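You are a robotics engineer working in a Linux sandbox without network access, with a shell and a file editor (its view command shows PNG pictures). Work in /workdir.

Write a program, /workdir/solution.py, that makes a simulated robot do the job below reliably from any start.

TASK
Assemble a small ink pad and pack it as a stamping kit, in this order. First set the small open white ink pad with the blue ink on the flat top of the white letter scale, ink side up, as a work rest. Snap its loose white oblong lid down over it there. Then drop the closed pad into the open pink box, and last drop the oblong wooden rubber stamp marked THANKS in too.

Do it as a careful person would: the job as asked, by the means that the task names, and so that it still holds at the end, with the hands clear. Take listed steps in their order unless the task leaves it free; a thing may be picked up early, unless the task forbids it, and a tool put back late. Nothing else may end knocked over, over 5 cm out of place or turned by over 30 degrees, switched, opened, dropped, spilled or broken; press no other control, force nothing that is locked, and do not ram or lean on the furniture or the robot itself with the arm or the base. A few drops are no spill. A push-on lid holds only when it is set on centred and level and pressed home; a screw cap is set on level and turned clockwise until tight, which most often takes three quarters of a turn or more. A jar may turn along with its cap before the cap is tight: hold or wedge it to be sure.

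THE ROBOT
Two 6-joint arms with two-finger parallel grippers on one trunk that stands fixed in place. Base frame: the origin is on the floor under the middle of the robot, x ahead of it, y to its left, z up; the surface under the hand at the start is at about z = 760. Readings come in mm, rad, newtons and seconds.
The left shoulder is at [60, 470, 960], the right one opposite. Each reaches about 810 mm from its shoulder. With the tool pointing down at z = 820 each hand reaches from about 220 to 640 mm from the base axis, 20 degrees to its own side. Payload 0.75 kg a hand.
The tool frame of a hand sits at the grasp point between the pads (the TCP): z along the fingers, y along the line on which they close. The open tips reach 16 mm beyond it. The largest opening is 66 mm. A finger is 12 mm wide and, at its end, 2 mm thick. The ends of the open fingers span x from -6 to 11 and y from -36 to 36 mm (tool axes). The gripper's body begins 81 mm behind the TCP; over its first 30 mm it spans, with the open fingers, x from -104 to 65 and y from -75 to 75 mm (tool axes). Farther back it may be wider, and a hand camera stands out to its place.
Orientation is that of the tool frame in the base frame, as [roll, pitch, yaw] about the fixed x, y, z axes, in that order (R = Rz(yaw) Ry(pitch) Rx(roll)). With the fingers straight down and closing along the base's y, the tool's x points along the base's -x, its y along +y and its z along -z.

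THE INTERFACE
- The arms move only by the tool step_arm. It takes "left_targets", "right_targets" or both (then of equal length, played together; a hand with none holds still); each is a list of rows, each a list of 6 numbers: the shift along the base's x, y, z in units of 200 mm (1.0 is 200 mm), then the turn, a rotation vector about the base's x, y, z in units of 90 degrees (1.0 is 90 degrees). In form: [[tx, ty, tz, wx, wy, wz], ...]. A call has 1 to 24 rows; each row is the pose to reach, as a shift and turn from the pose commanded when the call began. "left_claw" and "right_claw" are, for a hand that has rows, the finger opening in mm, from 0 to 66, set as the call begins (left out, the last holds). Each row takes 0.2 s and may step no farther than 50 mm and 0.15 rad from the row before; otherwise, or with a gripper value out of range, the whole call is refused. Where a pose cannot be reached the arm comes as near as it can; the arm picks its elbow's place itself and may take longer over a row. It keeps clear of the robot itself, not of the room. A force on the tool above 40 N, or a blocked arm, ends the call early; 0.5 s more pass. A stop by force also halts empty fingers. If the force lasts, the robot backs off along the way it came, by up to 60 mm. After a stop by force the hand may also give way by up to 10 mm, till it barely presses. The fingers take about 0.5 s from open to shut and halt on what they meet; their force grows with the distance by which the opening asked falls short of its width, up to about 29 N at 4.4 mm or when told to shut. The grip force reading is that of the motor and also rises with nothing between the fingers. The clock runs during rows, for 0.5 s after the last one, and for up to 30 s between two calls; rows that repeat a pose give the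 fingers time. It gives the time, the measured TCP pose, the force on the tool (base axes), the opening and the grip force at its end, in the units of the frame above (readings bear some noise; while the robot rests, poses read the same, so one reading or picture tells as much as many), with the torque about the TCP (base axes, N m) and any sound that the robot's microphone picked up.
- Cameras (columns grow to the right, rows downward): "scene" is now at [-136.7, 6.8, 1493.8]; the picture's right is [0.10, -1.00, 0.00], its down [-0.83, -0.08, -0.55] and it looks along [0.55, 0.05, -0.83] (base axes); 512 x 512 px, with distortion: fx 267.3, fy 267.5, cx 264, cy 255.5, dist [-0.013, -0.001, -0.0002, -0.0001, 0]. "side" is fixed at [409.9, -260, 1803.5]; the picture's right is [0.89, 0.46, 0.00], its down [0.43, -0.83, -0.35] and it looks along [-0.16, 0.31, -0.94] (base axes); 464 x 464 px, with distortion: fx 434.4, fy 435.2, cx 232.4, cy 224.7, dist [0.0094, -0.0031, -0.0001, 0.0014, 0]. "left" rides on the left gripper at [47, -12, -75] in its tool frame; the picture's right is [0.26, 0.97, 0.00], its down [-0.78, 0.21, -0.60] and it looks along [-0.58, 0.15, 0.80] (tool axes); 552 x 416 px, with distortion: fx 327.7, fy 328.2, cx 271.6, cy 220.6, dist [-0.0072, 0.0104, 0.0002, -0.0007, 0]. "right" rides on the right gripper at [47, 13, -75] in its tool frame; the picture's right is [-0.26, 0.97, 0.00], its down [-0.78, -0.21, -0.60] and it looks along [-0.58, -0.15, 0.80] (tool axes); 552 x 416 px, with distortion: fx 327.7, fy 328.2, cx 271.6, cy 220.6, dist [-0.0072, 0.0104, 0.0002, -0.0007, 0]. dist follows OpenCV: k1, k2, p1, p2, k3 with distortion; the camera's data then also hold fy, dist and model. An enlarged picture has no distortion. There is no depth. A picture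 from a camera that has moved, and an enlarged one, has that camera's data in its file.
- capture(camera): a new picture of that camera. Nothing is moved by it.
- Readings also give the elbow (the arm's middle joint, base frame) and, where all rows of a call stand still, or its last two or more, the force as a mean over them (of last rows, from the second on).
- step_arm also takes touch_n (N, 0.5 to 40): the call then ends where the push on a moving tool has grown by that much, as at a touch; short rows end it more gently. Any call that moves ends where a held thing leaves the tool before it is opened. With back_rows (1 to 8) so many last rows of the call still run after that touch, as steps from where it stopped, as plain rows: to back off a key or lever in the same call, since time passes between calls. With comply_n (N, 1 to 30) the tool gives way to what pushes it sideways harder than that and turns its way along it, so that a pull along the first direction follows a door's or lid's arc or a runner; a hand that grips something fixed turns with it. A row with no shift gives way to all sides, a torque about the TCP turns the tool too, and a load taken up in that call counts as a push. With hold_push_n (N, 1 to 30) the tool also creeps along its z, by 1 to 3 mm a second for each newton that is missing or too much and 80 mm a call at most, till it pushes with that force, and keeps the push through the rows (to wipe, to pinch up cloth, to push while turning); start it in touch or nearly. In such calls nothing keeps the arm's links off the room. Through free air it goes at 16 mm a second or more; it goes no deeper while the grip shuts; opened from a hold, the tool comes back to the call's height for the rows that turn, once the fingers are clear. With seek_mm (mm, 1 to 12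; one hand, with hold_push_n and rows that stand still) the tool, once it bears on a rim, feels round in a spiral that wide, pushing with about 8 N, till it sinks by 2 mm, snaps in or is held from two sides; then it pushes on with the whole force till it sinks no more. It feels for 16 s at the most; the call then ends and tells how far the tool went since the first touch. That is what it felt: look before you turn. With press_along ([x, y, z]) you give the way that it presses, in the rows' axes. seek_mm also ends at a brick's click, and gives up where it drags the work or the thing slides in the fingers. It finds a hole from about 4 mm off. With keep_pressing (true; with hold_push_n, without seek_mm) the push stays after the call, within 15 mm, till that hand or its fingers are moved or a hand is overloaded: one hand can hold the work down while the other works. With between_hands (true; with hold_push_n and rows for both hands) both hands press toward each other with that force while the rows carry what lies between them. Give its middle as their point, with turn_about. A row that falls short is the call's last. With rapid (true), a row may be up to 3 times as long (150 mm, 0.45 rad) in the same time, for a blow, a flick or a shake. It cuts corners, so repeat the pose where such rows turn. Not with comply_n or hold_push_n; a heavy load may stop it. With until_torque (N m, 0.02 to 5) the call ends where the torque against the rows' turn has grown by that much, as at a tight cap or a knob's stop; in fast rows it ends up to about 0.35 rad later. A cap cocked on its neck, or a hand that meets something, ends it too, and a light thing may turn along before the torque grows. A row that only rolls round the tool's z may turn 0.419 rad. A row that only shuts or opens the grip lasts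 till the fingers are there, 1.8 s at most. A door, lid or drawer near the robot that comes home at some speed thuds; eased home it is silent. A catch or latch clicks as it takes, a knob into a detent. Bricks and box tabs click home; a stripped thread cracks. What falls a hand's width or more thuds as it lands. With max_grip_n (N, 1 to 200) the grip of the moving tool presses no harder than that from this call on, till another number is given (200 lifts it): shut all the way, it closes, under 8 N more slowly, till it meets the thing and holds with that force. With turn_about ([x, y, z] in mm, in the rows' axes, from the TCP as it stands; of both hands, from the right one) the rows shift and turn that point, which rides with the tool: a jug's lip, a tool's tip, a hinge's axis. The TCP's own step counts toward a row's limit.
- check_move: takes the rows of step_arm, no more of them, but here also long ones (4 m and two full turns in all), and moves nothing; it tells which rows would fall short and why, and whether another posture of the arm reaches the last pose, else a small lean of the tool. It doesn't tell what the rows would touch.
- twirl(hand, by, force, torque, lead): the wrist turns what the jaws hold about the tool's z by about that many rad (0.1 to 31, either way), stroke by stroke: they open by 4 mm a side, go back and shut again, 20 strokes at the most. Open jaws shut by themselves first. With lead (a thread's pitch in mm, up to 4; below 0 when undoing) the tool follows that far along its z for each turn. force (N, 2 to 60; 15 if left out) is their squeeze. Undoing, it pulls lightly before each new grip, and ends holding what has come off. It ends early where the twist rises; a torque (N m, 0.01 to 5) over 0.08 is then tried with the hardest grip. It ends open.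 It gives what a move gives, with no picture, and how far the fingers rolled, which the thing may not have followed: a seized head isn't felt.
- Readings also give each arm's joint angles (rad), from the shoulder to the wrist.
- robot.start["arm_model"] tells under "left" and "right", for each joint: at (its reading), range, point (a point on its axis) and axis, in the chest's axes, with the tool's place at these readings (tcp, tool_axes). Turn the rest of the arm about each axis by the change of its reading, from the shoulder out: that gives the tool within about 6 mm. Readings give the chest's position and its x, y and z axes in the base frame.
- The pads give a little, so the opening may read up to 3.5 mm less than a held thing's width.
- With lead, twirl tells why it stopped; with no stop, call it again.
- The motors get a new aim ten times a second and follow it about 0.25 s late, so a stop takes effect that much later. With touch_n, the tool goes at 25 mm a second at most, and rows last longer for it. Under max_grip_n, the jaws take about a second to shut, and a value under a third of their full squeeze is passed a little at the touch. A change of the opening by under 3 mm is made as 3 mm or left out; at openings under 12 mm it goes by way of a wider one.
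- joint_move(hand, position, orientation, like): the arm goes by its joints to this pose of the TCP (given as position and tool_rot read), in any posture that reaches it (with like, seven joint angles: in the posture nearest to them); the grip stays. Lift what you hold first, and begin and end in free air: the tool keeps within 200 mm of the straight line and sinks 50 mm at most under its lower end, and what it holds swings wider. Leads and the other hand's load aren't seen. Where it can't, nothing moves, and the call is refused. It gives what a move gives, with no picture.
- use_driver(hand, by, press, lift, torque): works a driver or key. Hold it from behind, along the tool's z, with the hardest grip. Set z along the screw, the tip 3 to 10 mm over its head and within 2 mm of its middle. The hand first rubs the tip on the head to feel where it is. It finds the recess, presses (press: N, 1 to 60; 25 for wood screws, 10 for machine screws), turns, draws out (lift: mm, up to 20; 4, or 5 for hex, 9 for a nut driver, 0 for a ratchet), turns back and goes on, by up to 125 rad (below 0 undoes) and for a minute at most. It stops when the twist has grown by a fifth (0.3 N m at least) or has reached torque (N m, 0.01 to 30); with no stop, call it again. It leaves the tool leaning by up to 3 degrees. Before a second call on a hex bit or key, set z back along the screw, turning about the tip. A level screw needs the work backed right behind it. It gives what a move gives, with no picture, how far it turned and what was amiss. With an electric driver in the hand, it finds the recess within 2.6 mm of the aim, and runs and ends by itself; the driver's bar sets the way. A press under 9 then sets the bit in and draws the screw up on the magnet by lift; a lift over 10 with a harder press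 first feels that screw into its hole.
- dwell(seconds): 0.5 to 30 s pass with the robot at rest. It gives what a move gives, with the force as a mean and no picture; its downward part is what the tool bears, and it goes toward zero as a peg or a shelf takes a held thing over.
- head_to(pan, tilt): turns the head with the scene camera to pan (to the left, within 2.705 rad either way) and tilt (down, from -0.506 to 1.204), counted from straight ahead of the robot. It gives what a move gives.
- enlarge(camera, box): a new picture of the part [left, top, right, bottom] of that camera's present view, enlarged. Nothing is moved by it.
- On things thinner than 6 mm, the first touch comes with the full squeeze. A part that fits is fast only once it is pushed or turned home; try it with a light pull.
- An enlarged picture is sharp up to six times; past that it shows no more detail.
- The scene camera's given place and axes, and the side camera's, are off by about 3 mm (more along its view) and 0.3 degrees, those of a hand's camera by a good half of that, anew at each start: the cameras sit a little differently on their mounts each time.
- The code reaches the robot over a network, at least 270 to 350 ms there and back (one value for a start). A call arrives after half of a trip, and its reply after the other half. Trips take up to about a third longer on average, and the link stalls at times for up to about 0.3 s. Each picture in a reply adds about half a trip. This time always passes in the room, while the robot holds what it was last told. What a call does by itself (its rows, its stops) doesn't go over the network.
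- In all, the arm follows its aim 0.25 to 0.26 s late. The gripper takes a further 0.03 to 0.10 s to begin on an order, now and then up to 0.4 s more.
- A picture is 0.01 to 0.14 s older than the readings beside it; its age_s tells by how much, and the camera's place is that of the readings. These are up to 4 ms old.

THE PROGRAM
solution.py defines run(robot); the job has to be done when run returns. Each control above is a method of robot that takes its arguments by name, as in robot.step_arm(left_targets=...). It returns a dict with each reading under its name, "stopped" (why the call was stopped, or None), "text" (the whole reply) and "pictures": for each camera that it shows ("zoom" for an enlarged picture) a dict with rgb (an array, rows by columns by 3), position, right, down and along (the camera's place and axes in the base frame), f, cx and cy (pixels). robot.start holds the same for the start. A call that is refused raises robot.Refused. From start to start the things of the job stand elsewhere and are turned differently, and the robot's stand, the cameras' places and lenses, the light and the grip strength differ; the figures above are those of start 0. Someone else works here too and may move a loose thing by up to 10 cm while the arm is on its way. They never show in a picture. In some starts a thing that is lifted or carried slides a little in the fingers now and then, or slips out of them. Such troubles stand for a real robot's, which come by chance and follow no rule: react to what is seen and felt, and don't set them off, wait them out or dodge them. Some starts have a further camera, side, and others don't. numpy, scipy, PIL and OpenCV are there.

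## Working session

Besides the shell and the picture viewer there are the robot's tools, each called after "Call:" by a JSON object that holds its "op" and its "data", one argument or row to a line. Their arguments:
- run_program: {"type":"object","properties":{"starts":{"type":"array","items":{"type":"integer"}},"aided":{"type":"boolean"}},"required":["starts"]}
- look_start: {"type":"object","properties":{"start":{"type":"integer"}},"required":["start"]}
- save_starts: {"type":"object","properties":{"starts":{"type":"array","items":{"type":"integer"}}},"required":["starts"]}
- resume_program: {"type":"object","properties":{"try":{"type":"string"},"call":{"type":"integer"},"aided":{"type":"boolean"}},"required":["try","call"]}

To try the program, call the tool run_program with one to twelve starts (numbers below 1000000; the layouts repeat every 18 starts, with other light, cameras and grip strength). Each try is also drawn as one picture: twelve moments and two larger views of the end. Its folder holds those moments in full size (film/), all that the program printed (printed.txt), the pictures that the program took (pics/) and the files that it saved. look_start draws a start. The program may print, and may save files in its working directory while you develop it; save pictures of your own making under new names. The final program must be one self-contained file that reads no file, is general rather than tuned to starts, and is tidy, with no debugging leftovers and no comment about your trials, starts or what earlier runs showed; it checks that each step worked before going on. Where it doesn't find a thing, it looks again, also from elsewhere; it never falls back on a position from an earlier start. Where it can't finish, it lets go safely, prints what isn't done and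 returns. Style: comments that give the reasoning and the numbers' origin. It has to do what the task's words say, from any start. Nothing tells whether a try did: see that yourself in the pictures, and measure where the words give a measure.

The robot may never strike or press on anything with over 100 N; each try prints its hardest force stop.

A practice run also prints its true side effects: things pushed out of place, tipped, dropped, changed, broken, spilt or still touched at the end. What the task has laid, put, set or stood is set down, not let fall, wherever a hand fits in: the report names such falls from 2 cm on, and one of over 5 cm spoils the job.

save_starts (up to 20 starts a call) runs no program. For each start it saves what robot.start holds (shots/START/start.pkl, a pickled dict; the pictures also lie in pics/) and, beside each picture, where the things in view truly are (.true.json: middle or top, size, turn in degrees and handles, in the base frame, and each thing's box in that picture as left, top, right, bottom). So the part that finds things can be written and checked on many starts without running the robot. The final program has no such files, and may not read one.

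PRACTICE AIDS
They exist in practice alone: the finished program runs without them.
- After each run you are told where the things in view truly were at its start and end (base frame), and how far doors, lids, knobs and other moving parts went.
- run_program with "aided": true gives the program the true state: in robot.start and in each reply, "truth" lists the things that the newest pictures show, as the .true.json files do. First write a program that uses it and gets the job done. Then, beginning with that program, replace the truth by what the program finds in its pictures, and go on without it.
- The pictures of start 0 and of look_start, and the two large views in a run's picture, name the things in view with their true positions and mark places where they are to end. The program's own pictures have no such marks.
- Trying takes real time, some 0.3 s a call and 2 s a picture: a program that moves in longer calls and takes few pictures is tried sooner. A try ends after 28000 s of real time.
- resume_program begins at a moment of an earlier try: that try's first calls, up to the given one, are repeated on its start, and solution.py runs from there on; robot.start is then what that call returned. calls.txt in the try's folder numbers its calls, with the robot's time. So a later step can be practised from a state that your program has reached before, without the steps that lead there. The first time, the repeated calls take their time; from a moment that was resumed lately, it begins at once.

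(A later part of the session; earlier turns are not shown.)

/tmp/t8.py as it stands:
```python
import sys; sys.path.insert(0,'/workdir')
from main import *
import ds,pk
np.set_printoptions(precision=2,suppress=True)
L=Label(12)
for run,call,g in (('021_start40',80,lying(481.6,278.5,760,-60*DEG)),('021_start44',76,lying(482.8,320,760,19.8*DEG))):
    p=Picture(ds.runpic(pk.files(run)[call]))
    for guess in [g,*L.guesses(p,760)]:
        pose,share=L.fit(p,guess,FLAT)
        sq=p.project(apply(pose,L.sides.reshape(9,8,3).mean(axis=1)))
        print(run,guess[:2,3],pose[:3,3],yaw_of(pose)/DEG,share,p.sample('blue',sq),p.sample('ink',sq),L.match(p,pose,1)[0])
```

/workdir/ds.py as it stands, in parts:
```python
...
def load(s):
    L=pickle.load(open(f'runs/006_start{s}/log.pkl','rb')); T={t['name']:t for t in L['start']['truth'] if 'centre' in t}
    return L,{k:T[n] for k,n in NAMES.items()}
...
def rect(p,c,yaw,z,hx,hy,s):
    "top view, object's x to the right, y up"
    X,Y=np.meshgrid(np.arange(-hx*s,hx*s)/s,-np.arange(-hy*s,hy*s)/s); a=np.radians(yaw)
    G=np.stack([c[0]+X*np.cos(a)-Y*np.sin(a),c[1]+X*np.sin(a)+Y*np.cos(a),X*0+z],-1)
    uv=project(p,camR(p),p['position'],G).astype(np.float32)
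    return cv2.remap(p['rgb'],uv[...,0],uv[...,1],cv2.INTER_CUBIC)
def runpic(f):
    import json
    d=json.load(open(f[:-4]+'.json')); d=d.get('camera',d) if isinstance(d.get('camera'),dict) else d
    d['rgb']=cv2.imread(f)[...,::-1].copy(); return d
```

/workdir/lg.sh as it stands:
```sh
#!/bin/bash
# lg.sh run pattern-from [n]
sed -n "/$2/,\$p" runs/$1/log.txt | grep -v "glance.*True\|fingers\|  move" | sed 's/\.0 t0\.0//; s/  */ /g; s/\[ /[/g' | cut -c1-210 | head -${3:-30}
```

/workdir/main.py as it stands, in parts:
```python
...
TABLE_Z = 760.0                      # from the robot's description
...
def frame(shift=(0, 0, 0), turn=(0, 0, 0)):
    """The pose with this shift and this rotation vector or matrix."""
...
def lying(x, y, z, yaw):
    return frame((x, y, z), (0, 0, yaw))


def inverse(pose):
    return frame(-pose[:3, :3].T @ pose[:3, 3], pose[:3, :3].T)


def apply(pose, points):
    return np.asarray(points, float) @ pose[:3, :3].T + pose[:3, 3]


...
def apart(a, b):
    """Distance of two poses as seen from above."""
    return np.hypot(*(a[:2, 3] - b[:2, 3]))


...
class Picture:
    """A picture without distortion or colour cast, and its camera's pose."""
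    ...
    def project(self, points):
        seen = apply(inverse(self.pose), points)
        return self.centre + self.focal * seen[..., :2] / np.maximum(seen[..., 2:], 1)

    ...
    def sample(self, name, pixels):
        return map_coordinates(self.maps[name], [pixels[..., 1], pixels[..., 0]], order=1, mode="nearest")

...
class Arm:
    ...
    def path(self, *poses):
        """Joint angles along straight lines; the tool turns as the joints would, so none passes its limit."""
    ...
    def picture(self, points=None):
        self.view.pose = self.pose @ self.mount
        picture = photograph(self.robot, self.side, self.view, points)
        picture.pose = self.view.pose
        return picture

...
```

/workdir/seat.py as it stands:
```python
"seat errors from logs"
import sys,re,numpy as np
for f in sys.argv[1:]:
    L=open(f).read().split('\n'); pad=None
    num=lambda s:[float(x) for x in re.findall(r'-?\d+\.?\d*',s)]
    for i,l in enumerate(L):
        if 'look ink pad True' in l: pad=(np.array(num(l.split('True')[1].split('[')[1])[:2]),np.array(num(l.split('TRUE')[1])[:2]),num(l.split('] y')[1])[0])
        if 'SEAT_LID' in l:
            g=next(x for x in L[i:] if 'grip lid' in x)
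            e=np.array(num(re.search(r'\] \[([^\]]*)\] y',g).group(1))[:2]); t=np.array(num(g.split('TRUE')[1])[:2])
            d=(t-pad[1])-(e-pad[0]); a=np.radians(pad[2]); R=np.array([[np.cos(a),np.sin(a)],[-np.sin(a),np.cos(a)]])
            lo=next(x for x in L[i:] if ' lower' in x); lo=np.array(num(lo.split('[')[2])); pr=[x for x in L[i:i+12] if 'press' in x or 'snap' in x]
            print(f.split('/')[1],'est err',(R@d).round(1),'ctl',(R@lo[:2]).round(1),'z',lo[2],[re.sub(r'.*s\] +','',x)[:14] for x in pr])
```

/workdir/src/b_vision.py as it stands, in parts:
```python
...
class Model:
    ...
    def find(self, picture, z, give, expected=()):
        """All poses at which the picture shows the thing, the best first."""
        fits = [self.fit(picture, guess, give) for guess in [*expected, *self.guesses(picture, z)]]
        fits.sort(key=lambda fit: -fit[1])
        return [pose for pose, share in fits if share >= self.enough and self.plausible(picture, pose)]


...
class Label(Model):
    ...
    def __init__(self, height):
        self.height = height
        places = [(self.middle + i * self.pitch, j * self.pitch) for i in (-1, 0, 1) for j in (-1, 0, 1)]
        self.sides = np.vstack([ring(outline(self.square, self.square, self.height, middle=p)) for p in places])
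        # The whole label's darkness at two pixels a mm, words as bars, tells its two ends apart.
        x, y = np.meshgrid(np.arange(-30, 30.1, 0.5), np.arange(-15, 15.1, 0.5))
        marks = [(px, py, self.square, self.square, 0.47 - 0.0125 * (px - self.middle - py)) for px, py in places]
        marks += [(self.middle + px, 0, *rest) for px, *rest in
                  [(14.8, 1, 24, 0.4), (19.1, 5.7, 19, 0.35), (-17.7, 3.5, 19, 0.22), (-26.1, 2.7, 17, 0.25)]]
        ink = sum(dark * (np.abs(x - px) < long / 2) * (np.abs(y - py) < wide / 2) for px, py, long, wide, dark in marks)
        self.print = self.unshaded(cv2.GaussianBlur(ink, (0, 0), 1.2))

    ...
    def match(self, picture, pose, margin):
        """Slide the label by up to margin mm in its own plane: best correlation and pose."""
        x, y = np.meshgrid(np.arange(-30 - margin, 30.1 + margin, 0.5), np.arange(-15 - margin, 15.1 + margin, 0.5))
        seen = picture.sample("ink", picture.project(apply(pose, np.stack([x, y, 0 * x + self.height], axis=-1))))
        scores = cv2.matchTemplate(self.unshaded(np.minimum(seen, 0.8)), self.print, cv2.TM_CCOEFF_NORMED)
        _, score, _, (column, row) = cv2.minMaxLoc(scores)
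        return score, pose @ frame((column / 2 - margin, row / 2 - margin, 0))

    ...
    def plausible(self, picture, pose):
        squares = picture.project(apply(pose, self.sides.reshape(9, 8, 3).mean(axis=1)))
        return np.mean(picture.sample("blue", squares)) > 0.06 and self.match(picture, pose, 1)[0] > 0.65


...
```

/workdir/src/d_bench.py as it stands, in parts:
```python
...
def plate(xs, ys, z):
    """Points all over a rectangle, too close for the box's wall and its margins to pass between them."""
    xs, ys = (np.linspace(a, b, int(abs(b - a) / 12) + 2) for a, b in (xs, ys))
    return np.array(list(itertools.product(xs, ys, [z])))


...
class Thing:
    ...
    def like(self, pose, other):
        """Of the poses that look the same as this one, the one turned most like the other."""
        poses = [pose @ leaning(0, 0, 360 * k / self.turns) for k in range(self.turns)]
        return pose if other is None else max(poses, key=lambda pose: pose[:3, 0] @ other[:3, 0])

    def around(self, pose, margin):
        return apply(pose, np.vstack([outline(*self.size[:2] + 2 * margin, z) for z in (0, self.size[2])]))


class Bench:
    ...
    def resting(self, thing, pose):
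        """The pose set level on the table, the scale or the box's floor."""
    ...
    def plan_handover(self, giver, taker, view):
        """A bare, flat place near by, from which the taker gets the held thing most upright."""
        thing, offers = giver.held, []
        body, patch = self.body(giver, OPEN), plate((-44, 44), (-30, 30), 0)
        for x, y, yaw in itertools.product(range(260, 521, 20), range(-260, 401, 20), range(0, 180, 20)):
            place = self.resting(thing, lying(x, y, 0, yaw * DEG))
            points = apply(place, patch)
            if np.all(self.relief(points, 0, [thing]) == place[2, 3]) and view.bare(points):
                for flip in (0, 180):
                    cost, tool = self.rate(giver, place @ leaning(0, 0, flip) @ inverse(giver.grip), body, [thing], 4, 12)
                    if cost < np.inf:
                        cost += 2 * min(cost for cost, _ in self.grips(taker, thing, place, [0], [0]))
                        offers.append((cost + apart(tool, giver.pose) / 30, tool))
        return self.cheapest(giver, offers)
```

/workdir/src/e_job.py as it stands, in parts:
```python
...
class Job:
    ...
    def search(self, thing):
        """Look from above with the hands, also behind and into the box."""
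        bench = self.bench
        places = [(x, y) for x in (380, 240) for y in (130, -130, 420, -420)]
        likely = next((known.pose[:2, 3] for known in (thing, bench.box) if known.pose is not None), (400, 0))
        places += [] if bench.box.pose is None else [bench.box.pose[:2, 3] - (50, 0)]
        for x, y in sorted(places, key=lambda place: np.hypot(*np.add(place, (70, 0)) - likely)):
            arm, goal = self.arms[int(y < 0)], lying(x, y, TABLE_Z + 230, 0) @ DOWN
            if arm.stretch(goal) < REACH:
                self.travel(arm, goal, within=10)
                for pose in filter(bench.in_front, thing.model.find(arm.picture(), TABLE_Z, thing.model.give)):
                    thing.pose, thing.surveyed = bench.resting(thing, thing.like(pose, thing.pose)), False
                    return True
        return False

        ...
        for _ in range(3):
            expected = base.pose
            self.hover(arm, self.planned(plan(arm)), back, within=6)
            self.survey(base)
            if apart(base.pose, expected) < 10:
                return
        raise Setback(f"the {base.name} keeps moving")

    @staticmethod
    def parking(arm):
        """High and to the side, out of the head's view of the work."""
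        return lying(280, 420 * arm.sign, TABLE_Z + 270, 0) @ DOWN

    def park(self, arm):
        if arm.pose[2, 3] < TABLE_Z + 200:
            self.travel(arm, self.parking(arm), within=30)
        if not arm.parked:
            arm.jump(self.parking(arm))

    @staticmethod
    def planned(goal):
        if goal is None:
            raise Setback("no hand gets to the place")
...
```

View /workdir/pics/a.png

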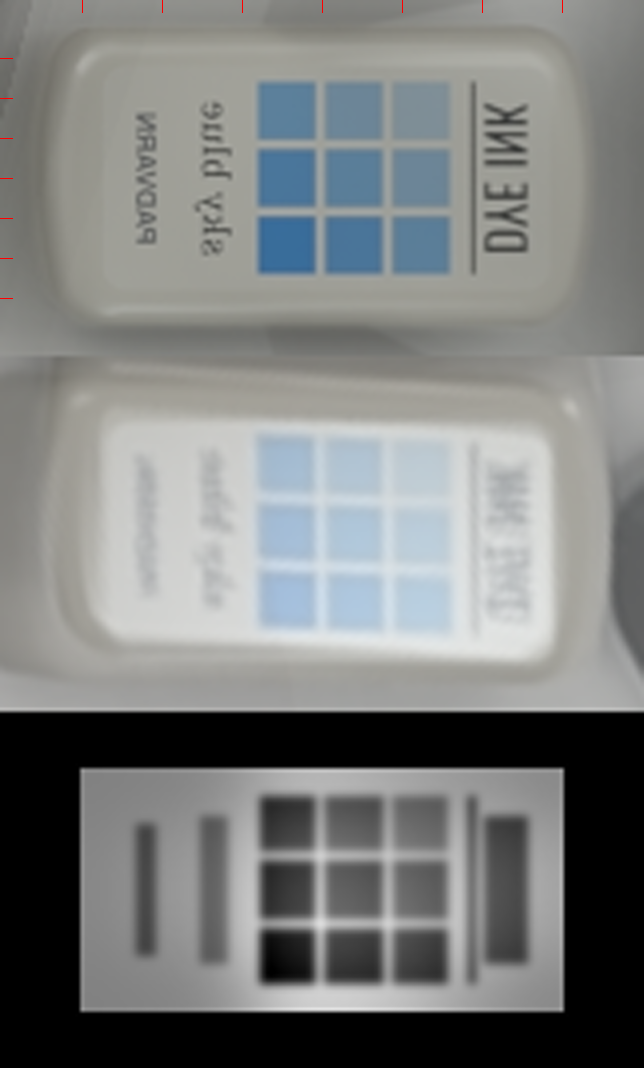

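```bash
cd /workdir && export OMP_NUM_THREADS=1 && cat > /tmp/t11.py <<'E'
import sys,pickle; sys.path.insert(0,'/workdir')
from main import *
import ds
R=pickle.load(open('/tmp/rect.pkl','rb'))
class L2(Label):
    def __init__(s,h,hx,hy,sig):
        super().__init__(h); s.hx,s.hy,s.sig=hx,hy,sig
        places = [(s.middle + i * s.pitch, j * s.pitch) for i in (-1, 0, 1) for j in (-1, 0, 1)]
        x, y = np.meshgrid(np.arange(-hx, hx+.1, 0.5), np.arange(-hy, hy+.1, 0.5))
        marks = [(px, py, s.square, s.square, 0.47 - 0.0125 * (px - s.middle - py)) for px, py in places]
        marks += [(s.middle + px, 0, *rest) for px, *rest in
                  [(14.8, 1, 24, 0.4), (19.1, 5.7, 19, 0.35), (-17.7, 3.5, 19, 0.22), (-26.1, 2.7, 17, 0.25)]]
        ink = sum(dark * (np.abs(x - px) < long / 2) * (np.abs(y - py) < wide / 2) for px, py, long, wide, dark in marks)
        s.print = s.un(cv2.GaussianBlur(ink, (0, 0), 1.2))
    def un(s,ink): return (ink - cv2.GaussianBlur(ink, (0, 0), s.sig)).astype(np.float32)
    def match(s, picture, pose, margin):
        x, y = np.meshgrid(np.arange(-s.hx - margin, s.hx+.1 + margin, 0.5), np.arange(-s.hy - margin, s.hy+.1 + margin, 0.5))
        seen = picture.sample("ink", picture.project(apply(pose, np.stack([x, y, 0 * x + s.height], axis=-1))))
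        scores = cv2.matchTemplate(s.un(np.minimum(seen, 0.8)), s.print, cv2.TM_CCOEFF_NORMED)
        _, score, _, (column, row) = cv2.minMaxLoc(scores)
        return score, pose @ frame((column / 2 - margin, row / 2 - margin, 0))
Ls={k:L2(12,*k) for k in [(30,15,10),(26,12,10),(26,12,6),(26,12,4),(26,11,6),(26.5,12.5,6)]}
res={k:[] for k in Ls}
last=None; mid=frame((4,0,0)); seen=set()
for r in R:
    key=(r['f'].split('/')[3],tuple((r['pose'][:3,3]/3).round()),round(r['m'],1))
    if key in seen: continue
    seen.add(key)
    if r['f']!=last: p=Picture(ds.runpic(r['f'])); last=r['f']
    turned=[r['pose']@mid@lying(0,0,0,k*np.pi/2)@inverse(mid) for k in range(4)]
    k0=int(np.argmax([Ls[(26,12,6)].match(p,q,1)[0] for q in turned])); turned=turned[k0:]+turned[:k0]
    for k,L in Ls.items():
        t=[L.match(p,q,1)[0] for q in turned]
        s=max(L.match(p,turned[j]@frame(d),1)[0] for j in range(4) for d in((8.45,0,0),(-8.45,0,0),(0,8.45,0),(0,-8.45,0)))
        res[k].append((t[0],max(t[1:]),s))
np.set_printoptions(precision=2,suppress=True,linewidth=200)
for k,v in res.items():
    v=np.array(v); print(k,len(v),'true',np.percentile(v[:,0],[0,2,5,10,50]),'turn',np.percentile(v[:,1],[50,95,100]),'shift',np.percentile(v[:,2],[50,95,100]),'gap',np.percentile(v[:,0]-v[:,1],[0,2,10]))
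E
python3 /tmp/t11.py
```

```text
(30, 15, 10) 250 true [0.31 0.44 0.51 0.65 0.85] turn [0.59 0.71 0.76] shift [0.53 0.58 0.65] gap [-0.18 -0.1   0.12]
(26, 12, 10) 250 true [0.41 0.51 0.68 0.78 0.85] turn [0.59 0.71 0.74] shift [0.58 0.65 0.8 ] gap [-0.05  0.03  0.15]
(26, 12, 6) 250 true [0.44 0.56 0.7  0.77 0.83] turn [0.63 0.73 0.75] shift [0.59 0.67 0.78] gap [0.   0.01 0.11]
(26, 12, 4) 250 true [0.42 0.56 0.68 0.73 0.79] turn [0.64 0.73 0.75] shift [0.59 0.67 0.74] gap [-0.02  0.01  0.06]
(26, 11, 6) 250 true [0.43 0.56 0.7  0.77 0.83] turn [0.64 0.73 0.76] shift [0.6  0.67 0.79] gap [-0.    0.02  0.1 ]
(26.5, 12.5, 6) 250 true [0.42 0.56 0.69 0.76 0.83] turn [0.62 0.73 0.75] shift [0.58 0.66 0.77] gap [-0.05 -0.01  0.1 ]
```

```bash
cd /workdir && export OMP_NUM_THREADS=1 && python3 - <<'E'
import re
def sub(f,a,b):
    s=open(f).read(); assert s.count(a)==1,(f,a,s.count(a)); open(f,'w').write(s.replace(a,b))
v='src/b_vision.py'
sub(v,"""        # The whole label's darkness at two pixels a mm, words as bars, tells its two ends apart.
        x, y = np.meshgrid(np.arange(-30, 30.1, 0.5), np.arange(-15, 15.1, 0.5))
""","""        # The darkness of the whole print, words as bars, tells its two ends apart.
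        x, y = self.grid(0)
""")
sub(v,"""    @staticmethod
    def unshaded(ink):""","""    @staticmethod
    def grid(margin):
        \"\"\"Two points a mm, within the 56 x 28 mm label: under a sheen it is much brighter than the lid.\"\"\"
        return np.meshgrid(*(np.arange(-half - margin, half + margin + 0.1, 0.5) for half in (26, 12)))

    @staticmethod
    def unshaded(ink):""")
sub(v,"""        x, y = np.meshgrid(np.arange(-30 - margin, 30.1 + margin, 0.5), np.arange(-15 - margin, 15.1 + margin, 0.5))
""","""        x, y = self.grid(margin)
""")
sub(v,"> 0.06 and self.match(picture, pose, 1)[0] > 0.65","> 0.05 and self.match(picture, pose, 1)[0] > 0.62")
sub('src/d_bench.py',"plate((-44, 44), (-30, 30), 0)","plate((-54, 54), (-38, 38), 0)")
sub('src/e_job.py',"""                for pose in filter(bench.in_front, thing.model.find(arm.picture(), TABLE_Z, thing.model.give)):
                    thing.pose, thing.surveyed = bench.resting(thing, thing.like(pose, thing.pose)), False
                    return True
""","""                for points in [None] + ([] if thing.pose is None else [thing.around(thing.pose, 60)]):
                    for pose in filter(bench.in_front, thing.model.find(arm.picture(points), TABLE_Z, thing.model.give)):
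                        thing.pose, thing.surveyed = bench.resting(thing, thing.like(pose, thing.pose)), False
                        return True
""")
E
python3 build.py; python3 /tmp/t8.py; cat t7.py | head -50
```

```text
021_start40 [481.6 278.5] [487.54 276.19 760.  ] 119.98080735723478 0.6527777777777778 [0.12 0.11 0.09 0.14 0.14 0.13 0.01 0.01 0.01] [ 0.01  0.03  0.03  0.07  0.1   0.11 -0.09 -0.14 -0.06] 0.5239779353141785
021_start40 [488.03 276.  ] [488.01 275.83 760.  ] -59.70694833672865 0.8611111111111112 [0.12 0.14 0.14 0.09 0.11 0.12 0.06 0.08 0.09] [ 0.11  0.1   0.07  0.03  0.03  0.01 -0.06 -0.05 -0.05] 0.8654007315635681
021_start40 [726.81 270.95] [726.9  269.62 760.  ] -150.08299678494544 0.3194444444444444 [0.14 0.15 0.13 0.13 0.11 0.11 0.01 0.01 0.01] [0.61 0.62 0.57 0.57 0.52 0.54 0.48 0.48 0.49] 0.43017470836639404
021_start40 [750.21 537.12] [748.45 536.27 760.  ] 179.17970899339238 0.14583333333333334 [0.19 0.15 0.18 0.2  0.13 0.05 0.14 0.1  0.07] [0.69 0.91 0.87 0.7  0.91 0.75 0.76 0.83 0.69] 0.4711052477359772
021_start44 [482.8 320. ] [483.35 321.41 760.  ] 20.377527871732493 0.8333333333333334 [0.11 0.12 0.14 0.08 0.1  0.11 0.05 0.07 0.09] [ 0.01  0.03  0.06 -0.05 -0.04 -0.01 -0.1  -0.08 -0.06] 0.895727276802063
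021_start44 [483.78 321.38] [483.36 321.42 760.  ] 20.372265414606662 0.8333333333333334 [0.11 0.12 0.14 0.08 0.1  0.11 0.05 0.07 0.09] [ 0.01  0.03  0.06 -0.05 -0.04 -0.01 -0.1  -0.08 -0.06] 0.8951267600059509
021_start44 [724.75 320.33] [724.83 319.74 760.  ] -148.4777683523253 0.3472222222222222 [0.12 0.15 0.15 0.12 0.1  0.1  0.01 0.01 0.02] [0.59 0.64 0.64 0.55 0.5  0.51 0.49 0.51 0.52] 0.4602760374546051
import sys,time; from main import *
import lib0
np.set_printoptions(linewidth=200,suppress=True,precision=0)
def setup(s):
    class R: start=lib0.start(s)
    T=lib0.truth(s); b=Bench(); L,Rr=Arm(R,'left'),Arm(R,'right')
    for t,n,o in((b.pad,'blue dye ink pad',90),(b.lid,'blue dye pad lid',90),(b.stamp,'wooden stamp',0),(b.box,'gift box',0),(b.scale,'letter scale',90)):
        t.pose=lying(*T[n]['centre'][:2],760,(T[n]['yaw']+o)*DEG)
    return R,b,L,Rr
def desc(a,tool,ref):
    if tool is None: return 'NONE'
    r=inverse(ref)@tool@inverse(DOWN); z=r[:3,2]
    return f"{a.side[0]}{r[:3,3]} p{np.degrees(np.arcsin(z[0])):.0f} r{np.degrees(np.arcsin(z[1])):.0f} s{a.stretch(tool):.0f}"
def take(b,a,t):
    g=b.plan_grip(a,t); d=desc(a,g,t.pose)
    if g is not None: a.held,a.grip=t,inverse(g)@t.pose
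    return d
if __name__=='__main__':
  for s in (map(int,sys.argv[1:]) if sys.argv[1:] else range(18)):
    t0=time.time(); R,b,L,Rr=setup(s); out=[]
    class V:
        @staticmethod
        def bare(p): return p[:,0].min()>b.scale.pose[0,3]-150 and p[:,0].max()<b.scale.pose[0,3]+135 and not np.any(b.scale.covers(p)&(p[:,0]<b.scale.pose[0,3]-72))
    take(b,L,b.pad); g=b.plan_rest(L); b.pad.pose=g@L.grip; L.held=None
    out.append('lid '+take(b,L,b.lid))
    if L.held and b.plan_seat(L) is None:
        g=b.plan_handover(L,L,V); b.lid.pose=b.resting(b.lid,g@L.grip); L.held=None
        out.append(f"relay {b.lid.pose[:2,3]} "+take(b,L,b.lid)[-12:]); assert b.plan_seat(L) is not None
    b.shut(b.pad.pose); L.held=None
    take(b,L,b.closed); a=L; g=b.plan_release(L)
    if g is None:
        g=b.plan_handover(L,Rr,V)
        if g is None: print(s,out,'NO HANDOVER'); continue
        b.closed.pose=b.resting(b.closed,g@L.grip); L.held=None; out.append(f"relay {b.closed.pose[:2,3]} s{L.stretch(g):.0f} "+take(b,Rr,b.closed)[-12:]); a=Rr; g=b.plan_release(Rr)
    out.append('pad '+desc(a,g,b.box.pose))
    if g is not None: b.closed.pose=b.resting(b.closed,g@a.grip)
    a.held=None; take(b,Rr,b.stamp); g=b.plan_release(Rr); out.append('stamp '+desc(Rr,g,b.box.pose))
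    print(s,' | '.join(out).replace('.','').replace('  ',' '),f"{time.time()-t0:.0f}s")
```

Call:
{"op": "run_program", "data": {
  "starts": [40,44,51,52,53,54],
  "aided": true
}}

```text
start 40: the program ran to its end; ended at 466 s after 226 calls; force stops 0; side effects: none; picture: runs/022_start40/film.png
truly, at the start (base frame, mm): blue dye ink pad middle [426.0, 312.0, 767.0], turned -49.0 degrees; letter scale pan top [388.0, 120.0, 778.0], turned -90.0 degrees; gift box top [420.0, -216.0, 764.0], turned 75.0 degrees; wooden stamp middle [445.0, -427.0, 772.0], turned 87.0 degrees; gift box middle [420.0, -216.0, 808.0], turned 75.0 degrees; letter scale tare button middle [284.0, 65.0, 779.0], slid to -0.0 (shut 0.0, open 2.0); letter scale middle [370.0, 120.0, 769.0], turned -90.0 degrees; pink dye pad lid middle [589.0, -257.0, 778.0], turned -66.0 degrees; pink dye ink pad middle [589.0, -257.0, 773.0], turned -66.0 degrees; blue dye pad lid middle [460.0, -10.0, 766.0], turned -90.0 degrees; coral dye pad lid middle [606.0, -294.0, 778.0], turned -66.0 degrees; yellow blending tool middle [560.0, -405.0, 796.0], turned -90.0 degrees; coral dye ink pad middle [606.0, -294.0, 773.0], turned -66.0 degrees; orange card flap middle [635.0, -125.0, 768.0], turned to -0.0 degrees (shut 0.0, open 178.0); pink blending tool middle [630.0, -405.0, 796.0], turned -90.0 degrees; yellow pigment pad lid middle [720.0, -268.0, 815.0], turned -119.0 degrees
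truly, at the end (base frame, mm): blue dye ink pad middle [401.0, -209.0, 771.0], turned -15.0 degrees; letter scale pan top [388.0, 120.0, 778.0], turned -90.0 degrees; gift box top [420.0, -216.0, 764.0], turned 75.0 degrees; wooden stamp middle [441.0, -225.0, 776.0], turned 74.0 degrees; gift box middle [420.0, -216.0, 808.0], turned 75.0 degrees; blue dye pad lid middle [401.0, -209.0, 776.0], turned -15.0 degrees; clear top plate middle [382.0, 622.0, 761.0], turned -92.0 degrees; yellow blending tool middle [560.0, -405.0, 796.0], turned -90.0 degrees; letter scale middle [370.0, 120.0, 769.0], turned -90.0 degrees; peach card blank front middle [610.0, 415.0, 764.0], turned to 2.4 degrees (shut 0.0, open 178.0); peach card blank middle [610.0, 415.0, 760.0], turned -92.0 degrees; pink blending tool middle [630.0, -405.0, 796.0], turned -90.0 degrees; coral dye pad lid middle [606.0, -294.0, 778.0], turned -66.0 degrees; pink dye pad lid middle [589.0, -257.0, 778.0], turned -66.0 degrees; coral dye ink pad middle [606.0, -294.0, 773.0], turned -66.0 degrees; pink dye ink pad middle [589.0, -257.0, 773.0], turned -66.0 degrees
truly, parts that move: letter scale tare button slides from 0 (shut) to 2 (open) mm: -0 at the start, -0 to -0 on the way, -0 at the end; orange card flap turns from 0 (shut) to 178 (open) degrees: -0 at the start, -0 to -0 on the way, -0 at the end; peach card blank front turns from 0 (shut) to 178 (open) degrees: 2.4 at the start, 2.4 to 2.4 on the way, 2.4 at the end; leaf folder flap turns from 0 (shut) to 178 (open) degrees: -0 at the start, -0 to -0 on the way, -0 at the end; flower folder flap turns from 0 (shut) to 178 (open) degrees: -0 at the start, -0 to -0 on the way, -0 at the end; top paper chest drawer slides from 0 (shut)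 to 495 (open) mm: 0 at the start, 0 to 0 on the way, 0 at the end; dragonfly greeting card front turns from 0 (shut) to 178 (open) degrees: -0 at the start, -0 to -0 on the way, -0 at the end; punch lever turns from 0 (shut) to 15 (open) degrees: -0 at the start, -0 to -0 on the way, -0 at the end
226 Done.

start 44: the program ran to its end; ended at 406 s after 195 calls; force stops 0; side effects: none; picture: runs/022_start44/film.png
truly, at the start (base frame, mm): blue dye ink pad middle [441.0, 412.0, 767.0], turned -168.0 degrees; letter scale pan top [388.0, 170.0, 778.0], turned -90.0 degrees; gift box top [321.0, -55.0, 764.0], turned -94.0 degrees; wooden stamp middle [331.0, -362.0, 772.0], turned 61.0 degrees; gift box middle [321.0, -55.0, 808.0], turned -94.0 degrees; letter scale tare button middle [284.0, 115.0, 779.0], slid to -0.0 (shut 0.0, open 2.0); letter scale middle [370.0, 170.0, 769.0], turned -90.0 degrees; blue dye pad lid middle [460.0, 40.0, 766.0], turned -90.0 degrees; pink dye pad lid middle [589.0, -207.0, 778.0], turned -66.0 degrees; pink dye ink pad middle [589.0, -207.0, 773.0], turned -66.0 degrees; coral dye pad lid middle [606.0, -244.0, 778.0], turned -66.0 degrees; orange card flap middle [635.0, -75.0, 768.0], turned to -0.0 degrees (shut 0.0, open 178.0); coral dye ink pad middle [606.0, -244.0, 773.0], turned -66.0 degrees; yellow blending tool middle [560.0, -355.0, 796.0], turned -90.0 degrees; orange greeting card middle [677.0, -88.0, 767.0], turned -111.0 degrees
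truly, at the end (base frame, mm): blue dye ink pad middle [319.0, -78.0, 771.0], turned -94.0 degrees; letter scale pan top [388.0, 170.0, 778.0], turned -90.0 degrees; gift box top [321.0, -55.0, 764.0], turned -94.0 degrees; wooden stamp middle [321.0, -36.0, 776.0], turned -4.0 degrees; letter scale middle [370.0, 170.0, 769.0], turned -90.0 degrees; yellow blending tool middle [560.0, -355.0, 796.0], turned -90.0 degrees; clear top plate middle [382.0, 672.0, 761.0], turned -92.0 degrees; letter scale tare button middle [284.0, 115.0, 779.0], slid to -0.0 (shut 0.0, open 2.0); blue dye pad lid middle [319.0, -78.0, 776.0], turned -94.0 degrees; peach card blank front middle [610.0, 465.0, 764.0], turned to 2.4 degrees (shut 0.0, open 178.0); peach card blank middle [610.0, 465.0, 760.0], turned -92.0 degrees; pink blending tool middle [630.0, -355.0, 796.0], turned -90.0 degrees; gift box middle [321.0, -55.0, 808.0], turned -94.0 degrees
truly, parts that move: letter scale tare button slides from 0 (shut) to 2 (open) mm: -0 at the start, -0 to -0 on the way, -0 at the end; orange card flap turns from 0 (shut) to 178 (open) degrees: -0 at the start, -0 to -0 on the way, -0 at the end; peach card blank front turns from 0 (shut) to 178 (open) degrees: 2.4 at the start, 2.4 to 2.4 on the way, 2.4 at the end; leaf folder flap turns from 0 (shut) to 178 (open) degrees: -0 at the start, -0 to -0 on the way, -0 at the end; top paper chest drawer slides from 0 (shut) to 495 (open) mm: 0 at the start, 0 to 0 on the way, 0 at the end; flower folder flap turns from 0 (shut) to 178 (open) degrees: -0 at the start, -0 to -0 on the way, -0 at the end; dragonfly greeting card front turns from 0 (shut) to 178 (open) degrees: -0 at the start, -0 to -0 on the way, -0 at the end
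195 Done.

start 51: the program ran to its end; ended at 516 s after 246 calls; force stops 0; side effects: none; picture: runs/022_start51/film.png
truly, at the start (base frame, mm): blue dye ink pad middle [414.0, 366.0, 767.0], turned 74.0 degrees; letter scale pan top [438.0, 170.0, 778.0], turned -90.0 degrees; gift box top [356.0, -116.0, 764.0], turned -76.0 degrees; wooden stamp middle [531.0, -221.0, 772.0], turned 87.0 degrees; gift box middle [356.0, -116.0, 808.0], turned -76.0 degrees; letter scale tare button middle [334.0, 115.0, 779.0], slid to -0.0 (shut 0.0, open 2.0); letter scale middle [420.0, 170.0, 769.0], turned -90.0 degrees; blue dye pad lid middle [510.0, 40.0, 766.0], turned -90.0 degrees; pink dye pad lid middle [639.0, -207.0, 778.0], turned -66.0 degrees; pink dye ink pad middle [639.0, -207.0, 773.0], turned -66.0 degrees; coral dye pad lid middle [656.0, -244.0, 778.0], turned -66.0 degrees; coral dye ink pad middle [656.0, -244.0, 773.0], turned -66.0 degrees; yellow blending tool middle [610.0, -355.0, 796.0], turned -90.0 degrees; orange card flap middle [685.0, -75.0, 768.0], turned to -0.0 degrees (shut 0.0, open 178.0)
truly, at the end (base frame, mm): blue dye ink pad middle [360.0, -139.0, 771.0], turned 106.0 degrees; letter scale pan top [438.0, 170.0, 778.0], turned -90.0 degrees; gift box top [356.0, -116.0, 764.0], turned -76.0 degrees; wooden stamp middle [355.0, -97.0, 776.0], turned 17.0 degrees; blue dye pad lid middle [360.0, -139.0, 776.0], turned -73.0 degrees; letter scale middle [420.0, 170.0, 769.0], turned -90.0 degrees; gift box middle [356.0, -116.0, 808.0], turned -76.0 degrees; clear top plate middle [432.0, 672.0, 761.0], turned -92.0 degrees; letter scale tare button middle [334.0, 115.0, 779.0], slid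 to -0.0 (shut 0.0, open 2.0); yellow blending tool middle [610.0, -355.0, 796.0], turned -90.0 degrees
truly, parts that move: letter scale tare button slides from 0 (shut) to 2 (open) mm: -0 at the start, -0 to -0 on the way, -0 at the end; orange card flap turns from 0 (shut) to 178 (open) degrees: -0 at the start, -0 to -0 on the way, -0 at the end; peach card blank front turns from 0 (shut) to 178 (open) degrees: 2.4 at the start, 2.4 to 2.4 on the way, 2.4 at the end; leaf folder flap turns from 0 (shut) to 178 (open) degrees: -0 at the start, -0 to -0 on the way, -0 at the end; flower folder flap turns from 0 (shut) to 178 (open) degrees: -0 at the start, -0 to -0 on the way, -0 at the end; top paper chest drawer slides from 0 (shut) to 495 (open) mm: 0 at the start, 0 to 0 on the way, 0 at the end; dragonfly greeting card front turns from 0 (shut) to 178 (open) degrees: -0 at the start, -0 to -0 on the way, -0 at the end
198 Setback: the stamp is not where it was
246 Done.

start 52: the program ran to its end; ended at 485 s after 243 calls; force stops 0; side effects: none; picture: runs/022_start52/film.png
truly, at the start (base frame, mm): blue dye ink pad middle [418.0, 316.0, 767.0], turned -105.0 degrees; letter scale pan top [388.0, 170.0, 778.0], turned -90.0 degrees; gift box top [313.0, -69.0, 764.0], turned 20.0 degrees; wooden stamp middle [420.0, -328.0, 772.0], turned -102.0 degrees; gift box middle [313.0, -69.0, 808.0], turned 20.0 degrees; letter scale tare button middle [284.0, 115.0, 779.0], slid to -0.0 (shut 0.0, open 2.0); letter scale middle [370.0, 170.0, 769.0], turned -90.0 degrees; blue dye pad lid middle [460.0, 40.0, 766.0], turned -90.0 degrees; pink dye pad lid middle [589.0, -207.0, 778.0], turned -66.0 degrees; pink dye ink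 pad middle [589.0, -207.0, 773.0], turned -66.0 degrees; coral dye pad lid middle [606.0, -244.0, 778.0], turned -66.0 degrees; coral dye ink pad middle [606.0, -244.0, 773.0], turned -66.0 degrees; yellow blending tool middle [560.0, -355.0, 796.0], turned -90.0 degrees; orange card flap middle [635.0, -75.0, 768.0], turned to -0.0 degrees (shut 0.0, open 178.0); orange greeting card middle [677.0, -88.0, 767.0], turned -111.0 degrees
truly, at the end (base frame, mm): blue dye ink pad middle [323.0, -89.0, 771.0], turned -68.0 degrees; letter scale pan top [388.0, 170.0, 778.0], turned -90.0 degrees; gift box top [313.0, -69.0, 764.0], turned 20.0 degrees; wooden stamp middle [306.0, -50.0, 776.0], turned -159.0 degrees; letter scale middle [370.0, 170.0, 769.0], turned -90.0 degrees; yellow blending tool middle [560.0, -355.0, 796.0], turned -90.0 degrees; clear top plate middle [382.0, 672.0, 761.0], turned -92.0 degrees; letter scale tare button middle [284.0, 115.0, 779.0], slid to -0.0 (shut 0.0, open 2.0); blue dye pad lid middle [323.0, -89.0, 776.0], turned -68.0 degrees; peach card blank front middle [610.0, 465.0, 764.0], turned to 2.4 degrees (shut 0.0, open 178.0); gift box middle [313.0, -69.0, 808.0], turned 20.0 degrees; peach card blank middle [610.0, 465.0, 760.0], turned -92.0 degrees; pink blending tool middle [630.0, -355.0, 796.0], turned -90.0 degrees
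truly, parts that move: letter scale tare button slides from 0 (shut) to 2 (open) mm: -0 at the start, -0 to -0 on the way, -0 at the end; orange card flap turns from 0 (shut) to 178 (open) degrees: -0 at the start, -0 to -0 on the way, -0 at the end; peach card blank front turns from 0 (shut) to 178 (open) degrees: 2.4 at the start, 2.4 to 2.4 on the way, 2.4 at the end; leaf folder flap turns from 0 (shut) to 178 (open) degrees: -0 at the start, -0 to -0 on the way, -0 at the end; flower folder flap turns from 0 (shut) to 178 (open) degrees: -0 at the start, -0 to -0 on the way, -0 at the end; dragonfly greeting card front turns from 0 (shut) to 178 (open) degrees: -0 at the start, -0 to -0 on the way, -0 at the end
138 Setback: the left hand stopped in row 7 (left hand): the held thing left the tool; the commanded pose is now the measured one
164 Setback: the left hand stopped in row 8 (left hand): the held thing left the tool; the commanded pose is now the measured one
243 Done.

start 53: the program ran to its end; ended at 394 s after 194 calls; force stops 0; side effects: none; picture: runs/022_start53/film.png
truly, at the start (base frame, mm): blue dye ink pad middle [426.0, 471.0, 767.0], turned 122.0 degrees; letter scale pan top [388.0, 170.0, 778.0], turned -90.0 degrees; gift box top [289.0, -127.0, 764.0], turned 93.0 degrees; wooden stamp middle [371.0, -331.0, 772.0], turned -69.0 degrees; gift box middle [289.0, -127.0, 808.0], turned 93.0 degrees; letter scale tare button middle [284.0, 115.0, 779.0], slid to -0.0 (shut 0.0, open 2.0); letter scale middle [370.0, 170.0, 769.0], turned -90.0 degrees; blue dye pad lid middle [460.0, 40.0, 766.0], turned -90.0 degrees; pink dye pad lid middle [589.0, -207.0, 778.0], turned -66.0 degrees
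truly, at the end (base frame, mm): blue dye ink pad middle [265.0, -129.0, 771.0], turned 3.0 degrees; letter scale pan top [388.0, 170.0, 778.0], turned -90.0 degrees; gift box top [289.0, -127.0, 764.0], turned 93.0 degrees; wooden stamp middle [311.0, -124.0, 776.0], turned -87.0 degrees; letter scale middle [370.0, 170.0, 769.0], turned -90.0 degrees; gift box middle [289.0, -127.0, 808.0], turned 93.0 degrees; yellow blending tool middle [560.0, -355.0, 796.0], turned -90.0 degrees; clear top plate middle [382.0, 672.0, 761.0], turned -92.0 degrees; blue dye pad lid middle [265.0, -129.0, 776.0], turned -176.0 degrees; letter scale tare button middle [284.0, 115.0, 779.0], slid to -0.0 (shut 0.0, open 2.0); peach card blank front middle [610.0, 465.0, 764.0], turned to 2.4 degrees (shut 0.0, open 178.0); peach card blank middle [610.0, 465.0, 760.0], turned -92.0 degrees; pink blending tool middle [630.0, -355.0, 796.0], turned -90.0 degrees
truly, parts that move: letter scale tare button slides from 0 (shut) to 2 (open) mm: -0 at the start, -0 to -0 on the way, -0 at the end; peach card blank front turns from 0 (shut) to 178 (open) degrees: 2.4 at the start, 2.4 to 2.4 on the way, 2.4 at the end; leaf folder flap turns from 0 (shut) to 178 (open) degrees: -0 at the start, -0 to -0 on the way, -0 at the end; top paper chest drawer slides from 0 (shut) to 495 (open) mm: 0 at the start, 0 to 0 on the way, 0 at the end; flower folder flap turns from 0 (shut) to 178 (open) degrees: -0 at the start, -0 to -0 on the way, -0 at the end; second paper chest drawer slides from 0 (shut) to 495 (open) mm: 0 at the start, 0 to 0 on the way, 0 at the end; dragonfly greeting card front turns from 0 (shut) to 178 (open) degrees: -0 at the start, -0 to -0 on the way, -0 at the end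; orange card flap turns from 0 (shut) to 178 (open) degrees: -0 at the start, -0 to -0 on the way, -0 at the end
194 Done.

start 54: the program ran to its end; ended at 361 s after 186 calls; force stops 0; side effects: none; picture: runs/022_start54/film.png
truly, at the start (base frame, mm): blue dye ink pad middle [345.0, 450.0, 767.0], turned -101.0 degrees; letter scale pan top [388.0, 170.0, 778.0], turned -90.0 degrees; gift box top [378.0, -95.0, 764.0], turned -136.0 degrees; wooden stamp middle [376.0, -282.0, 772.0], turned 102.0 degrees; gift box middle [378.0, -95.0, 808.0], turned -136.0 degrees; blue dye pad lid middle [460.0, 40.0, 766.0], turned -90.0 degrees; letter scale tare button middle [284.0, 115.0, 779.0], slid to -0.0 (shut 0.0, open 2.0); letter scale middle [370.0, 170.0, 769.0], turned -90.0 degrees; pink dye pad lid middle [589.0, -207.0, 778.0], turned -66.0 degrees; pink dye ink pad middle [589.0, -207.0, 773.0], turned -66.0 degrees; coral dye pad lid middle [606.0, -244.0, 778.0], turned -66.0 degrees; coral dye ink pad middle [606.0, -244.0, 773.0], turned -66.0 degrees; orange card flap middle [635.0, -75.0, 768.0], turned to -0.0 degrees (shut 0.0, open 178.0); yellow blending tool middle [560.0, -355.0, 796.0], turned -90.0 degrees; orange greeting card middle [677.0, -88.0, 767.0], turned -111.0 degrees
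truly, at the end (base frame, mm): blue dye ink pad middle [358.0, -81.0, 771.0], turned 134.0 degrees; letter scale pan top [388.0, 170.0, 778.0], turned -90.0 degrees; gift box top [378.0, -95.0, 764.0], turned -136.0 degrees; wooden stamp middle [396.0, -115.0, 776.0], turned 43.0 degrees; yellow blending tool middle [560.0, -355.0, 796.0], turned -90.0 degrees; letter scale middle [370.0, 170.0, 769.0], turned -90.0 degrees; clear top plate middle [382.0, 672.0, 761.0], turned -92.0 degrees; letter scale tare button middle [284.0, 115.0, 779.0], slid to -0.0 (shut 0.0, open 2.0); gift box middle [378.0, -95.0, 808.0], turned -136.0 degrees; peach card blank front middle [610.0, 465.0, 764.0], turned to 2.4 degrees (shut 0.0, open 178.0); peach card blank middle [610.0, 465.0, 760.0], turned -92.0 degrees; pink blending tool middle [630.0, -355.0, 796.0], turned -90.0 degrees; blue dye pad lid middle [358.0, -81.0, 776.0], turned 134.0 degrees
truly, parts that move: letter scale tare button slides from 0 (shut) to 2 (open) mm: -0 at the start, -0 to -0 on the way, -0 at the end; orange card flap turns from 0 (shut) to 178 (open) degrees: -0 at the start, -0 to -0 on the way, -0 at the end; peach card blank front turns from 0 (shut) to 178 (open) degrees: 2.4 at the start, 2.4 to 2.4 on the way, 2.4 at the end; top paper chest drawer slides from 0 (shut) to 495 (open) mm: 0 at the start, 0 to 0 on the way, 0 at the end; leaf folder flap turns from 0 (shut) to 178 (open) degrees: -0 at the start, -0 to -0 on the way, -0 at the end; second paper chest drawer slides from 0 (shut) to 495 (open) mm: 0 at the start, 0 to 0 on the way, 0 at the end; flower folder flap turns from 0 (shut) to 178 (open) degrees: -0 at the start, -0 to -0 on the way, -0 at the end; dragonfly greeting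 card front turns from 0 (shut) to 178 (open) degrees: -0 at the start, -0 to -0 on the way, -0 at the end
186 Done.
```

```bash
cd /workdir
./lg.sh 022_start52 "TAKE.*closed" 42; python3 seat.py runs/022*/log.txt
```

```text
[126 230s] TAKE left closed pad
[130 248s] look closed pad True 1 [391.8 174.4 778. ] y-40.7 t0.0 err [2.1 7.8 -3.1][2.1 -0.7 0.1] new [0.8 0.1 -1.6][-0.1 -0. 0.2] j5 1.04 sh [1.0, 1.0] TRUE [391.0, 169.0] z784.0 y-131.0 t0
[133 252s] look closed pad True 1 [391.2 173.9 778. ] y-40.8 t0.0 err [1.6 7.5 -2.9][2.2 -0.6 -0.1] new [-0. -0.1 0.1][0.2 -0. 0. ] j5 0.94 sh [1.0, 1.0] TRUE [391.0, 169.0] z784.0 y-131.0 t0
[136 256s] lower 2 [-0. -0.3 -0.9][-0.1 0.1 -0.1] F [2. -2. 6.]
[137 259s] PACK left
[138 263s] STOPPED stopped in row 7 (left hand): the held thing left the tool; the commanded pose is now the measured one
[138 263s] PRINT Setback: the left hand stopped in row 7 (left hand): the held thing left the tool; the commanded pose is now the measured one
[144 281s] WORK
[152 281s] TAKE left closed pad
[156 299s] look closed pad True 1 [382.8 155.7 778. ] y-36.2 t0.0 err [2.2 7.8 -3.1][2.2 -0.7 0.1] new [-0.2 0.2 -0.2][-0.1 0.1 -0. ] j5 1.05 sh [1.0, 1.0] TRUE [382.0, 151.0] z784.0 y-126.0 t0
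[158 302s] look closed pad True 1 [382.1 155.7 778. ] y-36.2 t0.0 err [1.7 7.7 -2.8][2.1 -0.6 -0.1] new [0. 0. 0.3][-0. 0. 0.] j5 0.96 sh [1.0, 1.0] TRUE [382.0, 151.0] z784.0 y-126.0 t0
[162 308s] lower 2 [0.8 0.8 0. ][0.1 0.1 0. ] F [1. -2. 5.]
[163 311s] PACK left
[164 314s] STOPPED stopped in row 8 (left hand): the held thing left the tool; the commanded pose is now the measured one
[164 314s] PRINT Setback: the left hand stopped in row 8 (left hand): the held thing left the tool; the commanded pose is now the measured one
[169 330s] WORK
[177 330s] TAKE left closed pad
[182 349s] look closed pad True 1 [362.3 126.5 778. ] y-26.8 t0.0 err [2.9 8.1 -3.3][2.1 -0.9 0.1] new [0. 0.5 -0.5][0. -0. -0.] j5 1.06 sh [1.0, 1.0] TRUE [362.0, 121.0] z784.0 y-117.0 t0
[184 352s] look closed pad True 1 [361.9 126.6 778. ] y-26.8 t0.0 err [2.4 8. -3. ][2.2 -0.9 -0. ] new [-0. -0.1 0.3][0.1 -0. 0. ] j5 0.98 sh [1.0, 1.0] TRUE [362.0, 121.0] z784.0 y-117.0 t0
[187 356s] lower 2 [0.6 1.2 -0.5][0.2 0.2 0.1] F [0. -0. 6.]
[188 359s] PACK left
[192 368s] glance ink pad False None TRUE [278.0, -65.0] z908.0 y-70.0 t14
[193 368s] look box True 1 [314.9 -64.7 760. ] y20.2 t0.0 err [4.8 7.2 -4.1][1.9 -1.5 0.4] new [-1.2 1.2 0.5][0. 0. -0.5] j5 1.16 sh [0.51] TRUE [313.0, -69.0] z760.0 y20.0 t0
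[194 368s] grip closed pad [0.9 1.3 -0.8][0.1 0.1 -0.1] [4.4 -0.1 17.8] sh [1.0, 1.0] [279.5 -61.6 913.4] y19.7 t14.8 TRUE [277.0, -63.0] z915.0 y-70.0 t14
[200 383s] lower 4 [1.5 0.8 -1. ][0.5 -0.1 0.1] F [2. -3. 5.]
[204 390s] look closed pad True 1 [325. -83.1 764. ] y20.6 t0.0 err [5.8 6.2 -4.8][2.4 -0.8 0.2] new [1.4 -1.2 -0.9][0.6 0.6 0. ] j5 1.10 sh [1.0, 1.0] TRUE [322.0, -87.0] z770.0 y-69.0 t0
[209 412s] WORK
[213 412s] TAKE right stamp
[218 429s] mount True [1.1 3.4 -1.8]
[219 429s] look stamp True 1 [420.1 -322.6 760. ] y77.8 t0.0 err [1.7 5.2 -1.6][-0.3 -1.3 1.5] new [1.7 5.2 -1.6][-0.3 -1.3 1.5] j5 0.94 sh [1.0, 1.0] TRUE [420.0, -328.0] z760.0 y-102.0 t0
[221 433s] look stamp True 1 [420.4 -323.5 760. ] y77.7 t0.0 err [1.2 6. -1.3][-1. -1.6 1.6] new [-0.3 0.6 0.4][-0.8 -0.4 -0. ] j5 0.83 sh [1.0, 1.0] TRUE [420.0, -328.0] z760.0 y-102.0 t0
[224 438s] lower 2 [1.6 -1.3 0.8][0.1 -0.2 -0.1] F [3. 0. 6.]
[225 439s] PACK right
[229 451s] look box True 1 [315. -64.9 760. ] y20.1 t0.0 err [3.5 6.1 -4.3][-0.4 -2.1 0.4] new [5.7 0.5 -2.2][0. -0. -0.2] j5 1.13 sh [0.43] TRUE [313.0, -69.0] z760.0 y20.0 t0
[230 451s] grip stamp [-0.6 -1.5 -0.3][-0.2 -0.8 -0. ] [2. 0.4 25.5] sh [0.94, 0.94] [293.1 -82.5 900.5] y19.8 t11.2 TRUE [291.0, -89.0] z898.0 y-160.0 t10
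[235 464s] lower 4 [1.5 -0.9 -0.4][0.1 -0.2 0.2] F [3. 2. 5.]
[240 471s] look stamp True 2 [308.4 -44.6 764. ] y21.1 t0.0 err [-1.2 11. -3.7][-3. -3.9 0.6] new [-4.2 5.4 1.2][-2.5 -1.9 0. ] j5 1.03 sh [1.0, 0.92] TRUE [306.0, -50.0] z764.0 y-159.0 t0
[243 484s] PRINT Done.
[243 484s] CPU 36 WALL 688
022_start40 est err [1.  0.9] ctl [-2.8  0.2] z 3.1 ['! heard: snap', 'press 2 [ 3.  ']
022_start44 est err [ 0.2 -0.7] ctl [ 1.3 -0.3] z 3.2 ['! heard: snap', 'press 2 [-1.  ']
022_start51 est err [ 0.9 -0.2] ctl [ 0.4 -0.5] z 2.5 ['! heard: snap', 'press 1 [-0.3 ']
022_start52 est err [0.9 0.5] ctl [1.1 1. ] z 2.7 ['! heard: snap', 'press 2 [-0.9 ']
022_start53 est err [-0.7 -0.1] ctl [1.6 0.3] z 3.5 ['! heard: snap', 'press 1 [-0.7 ']
022_start54 est err [ 0.2 -0.8] ctl [1.3 0.5] z 3.0 ['! heard: snap', 'press 1 [-0.7 ']
```

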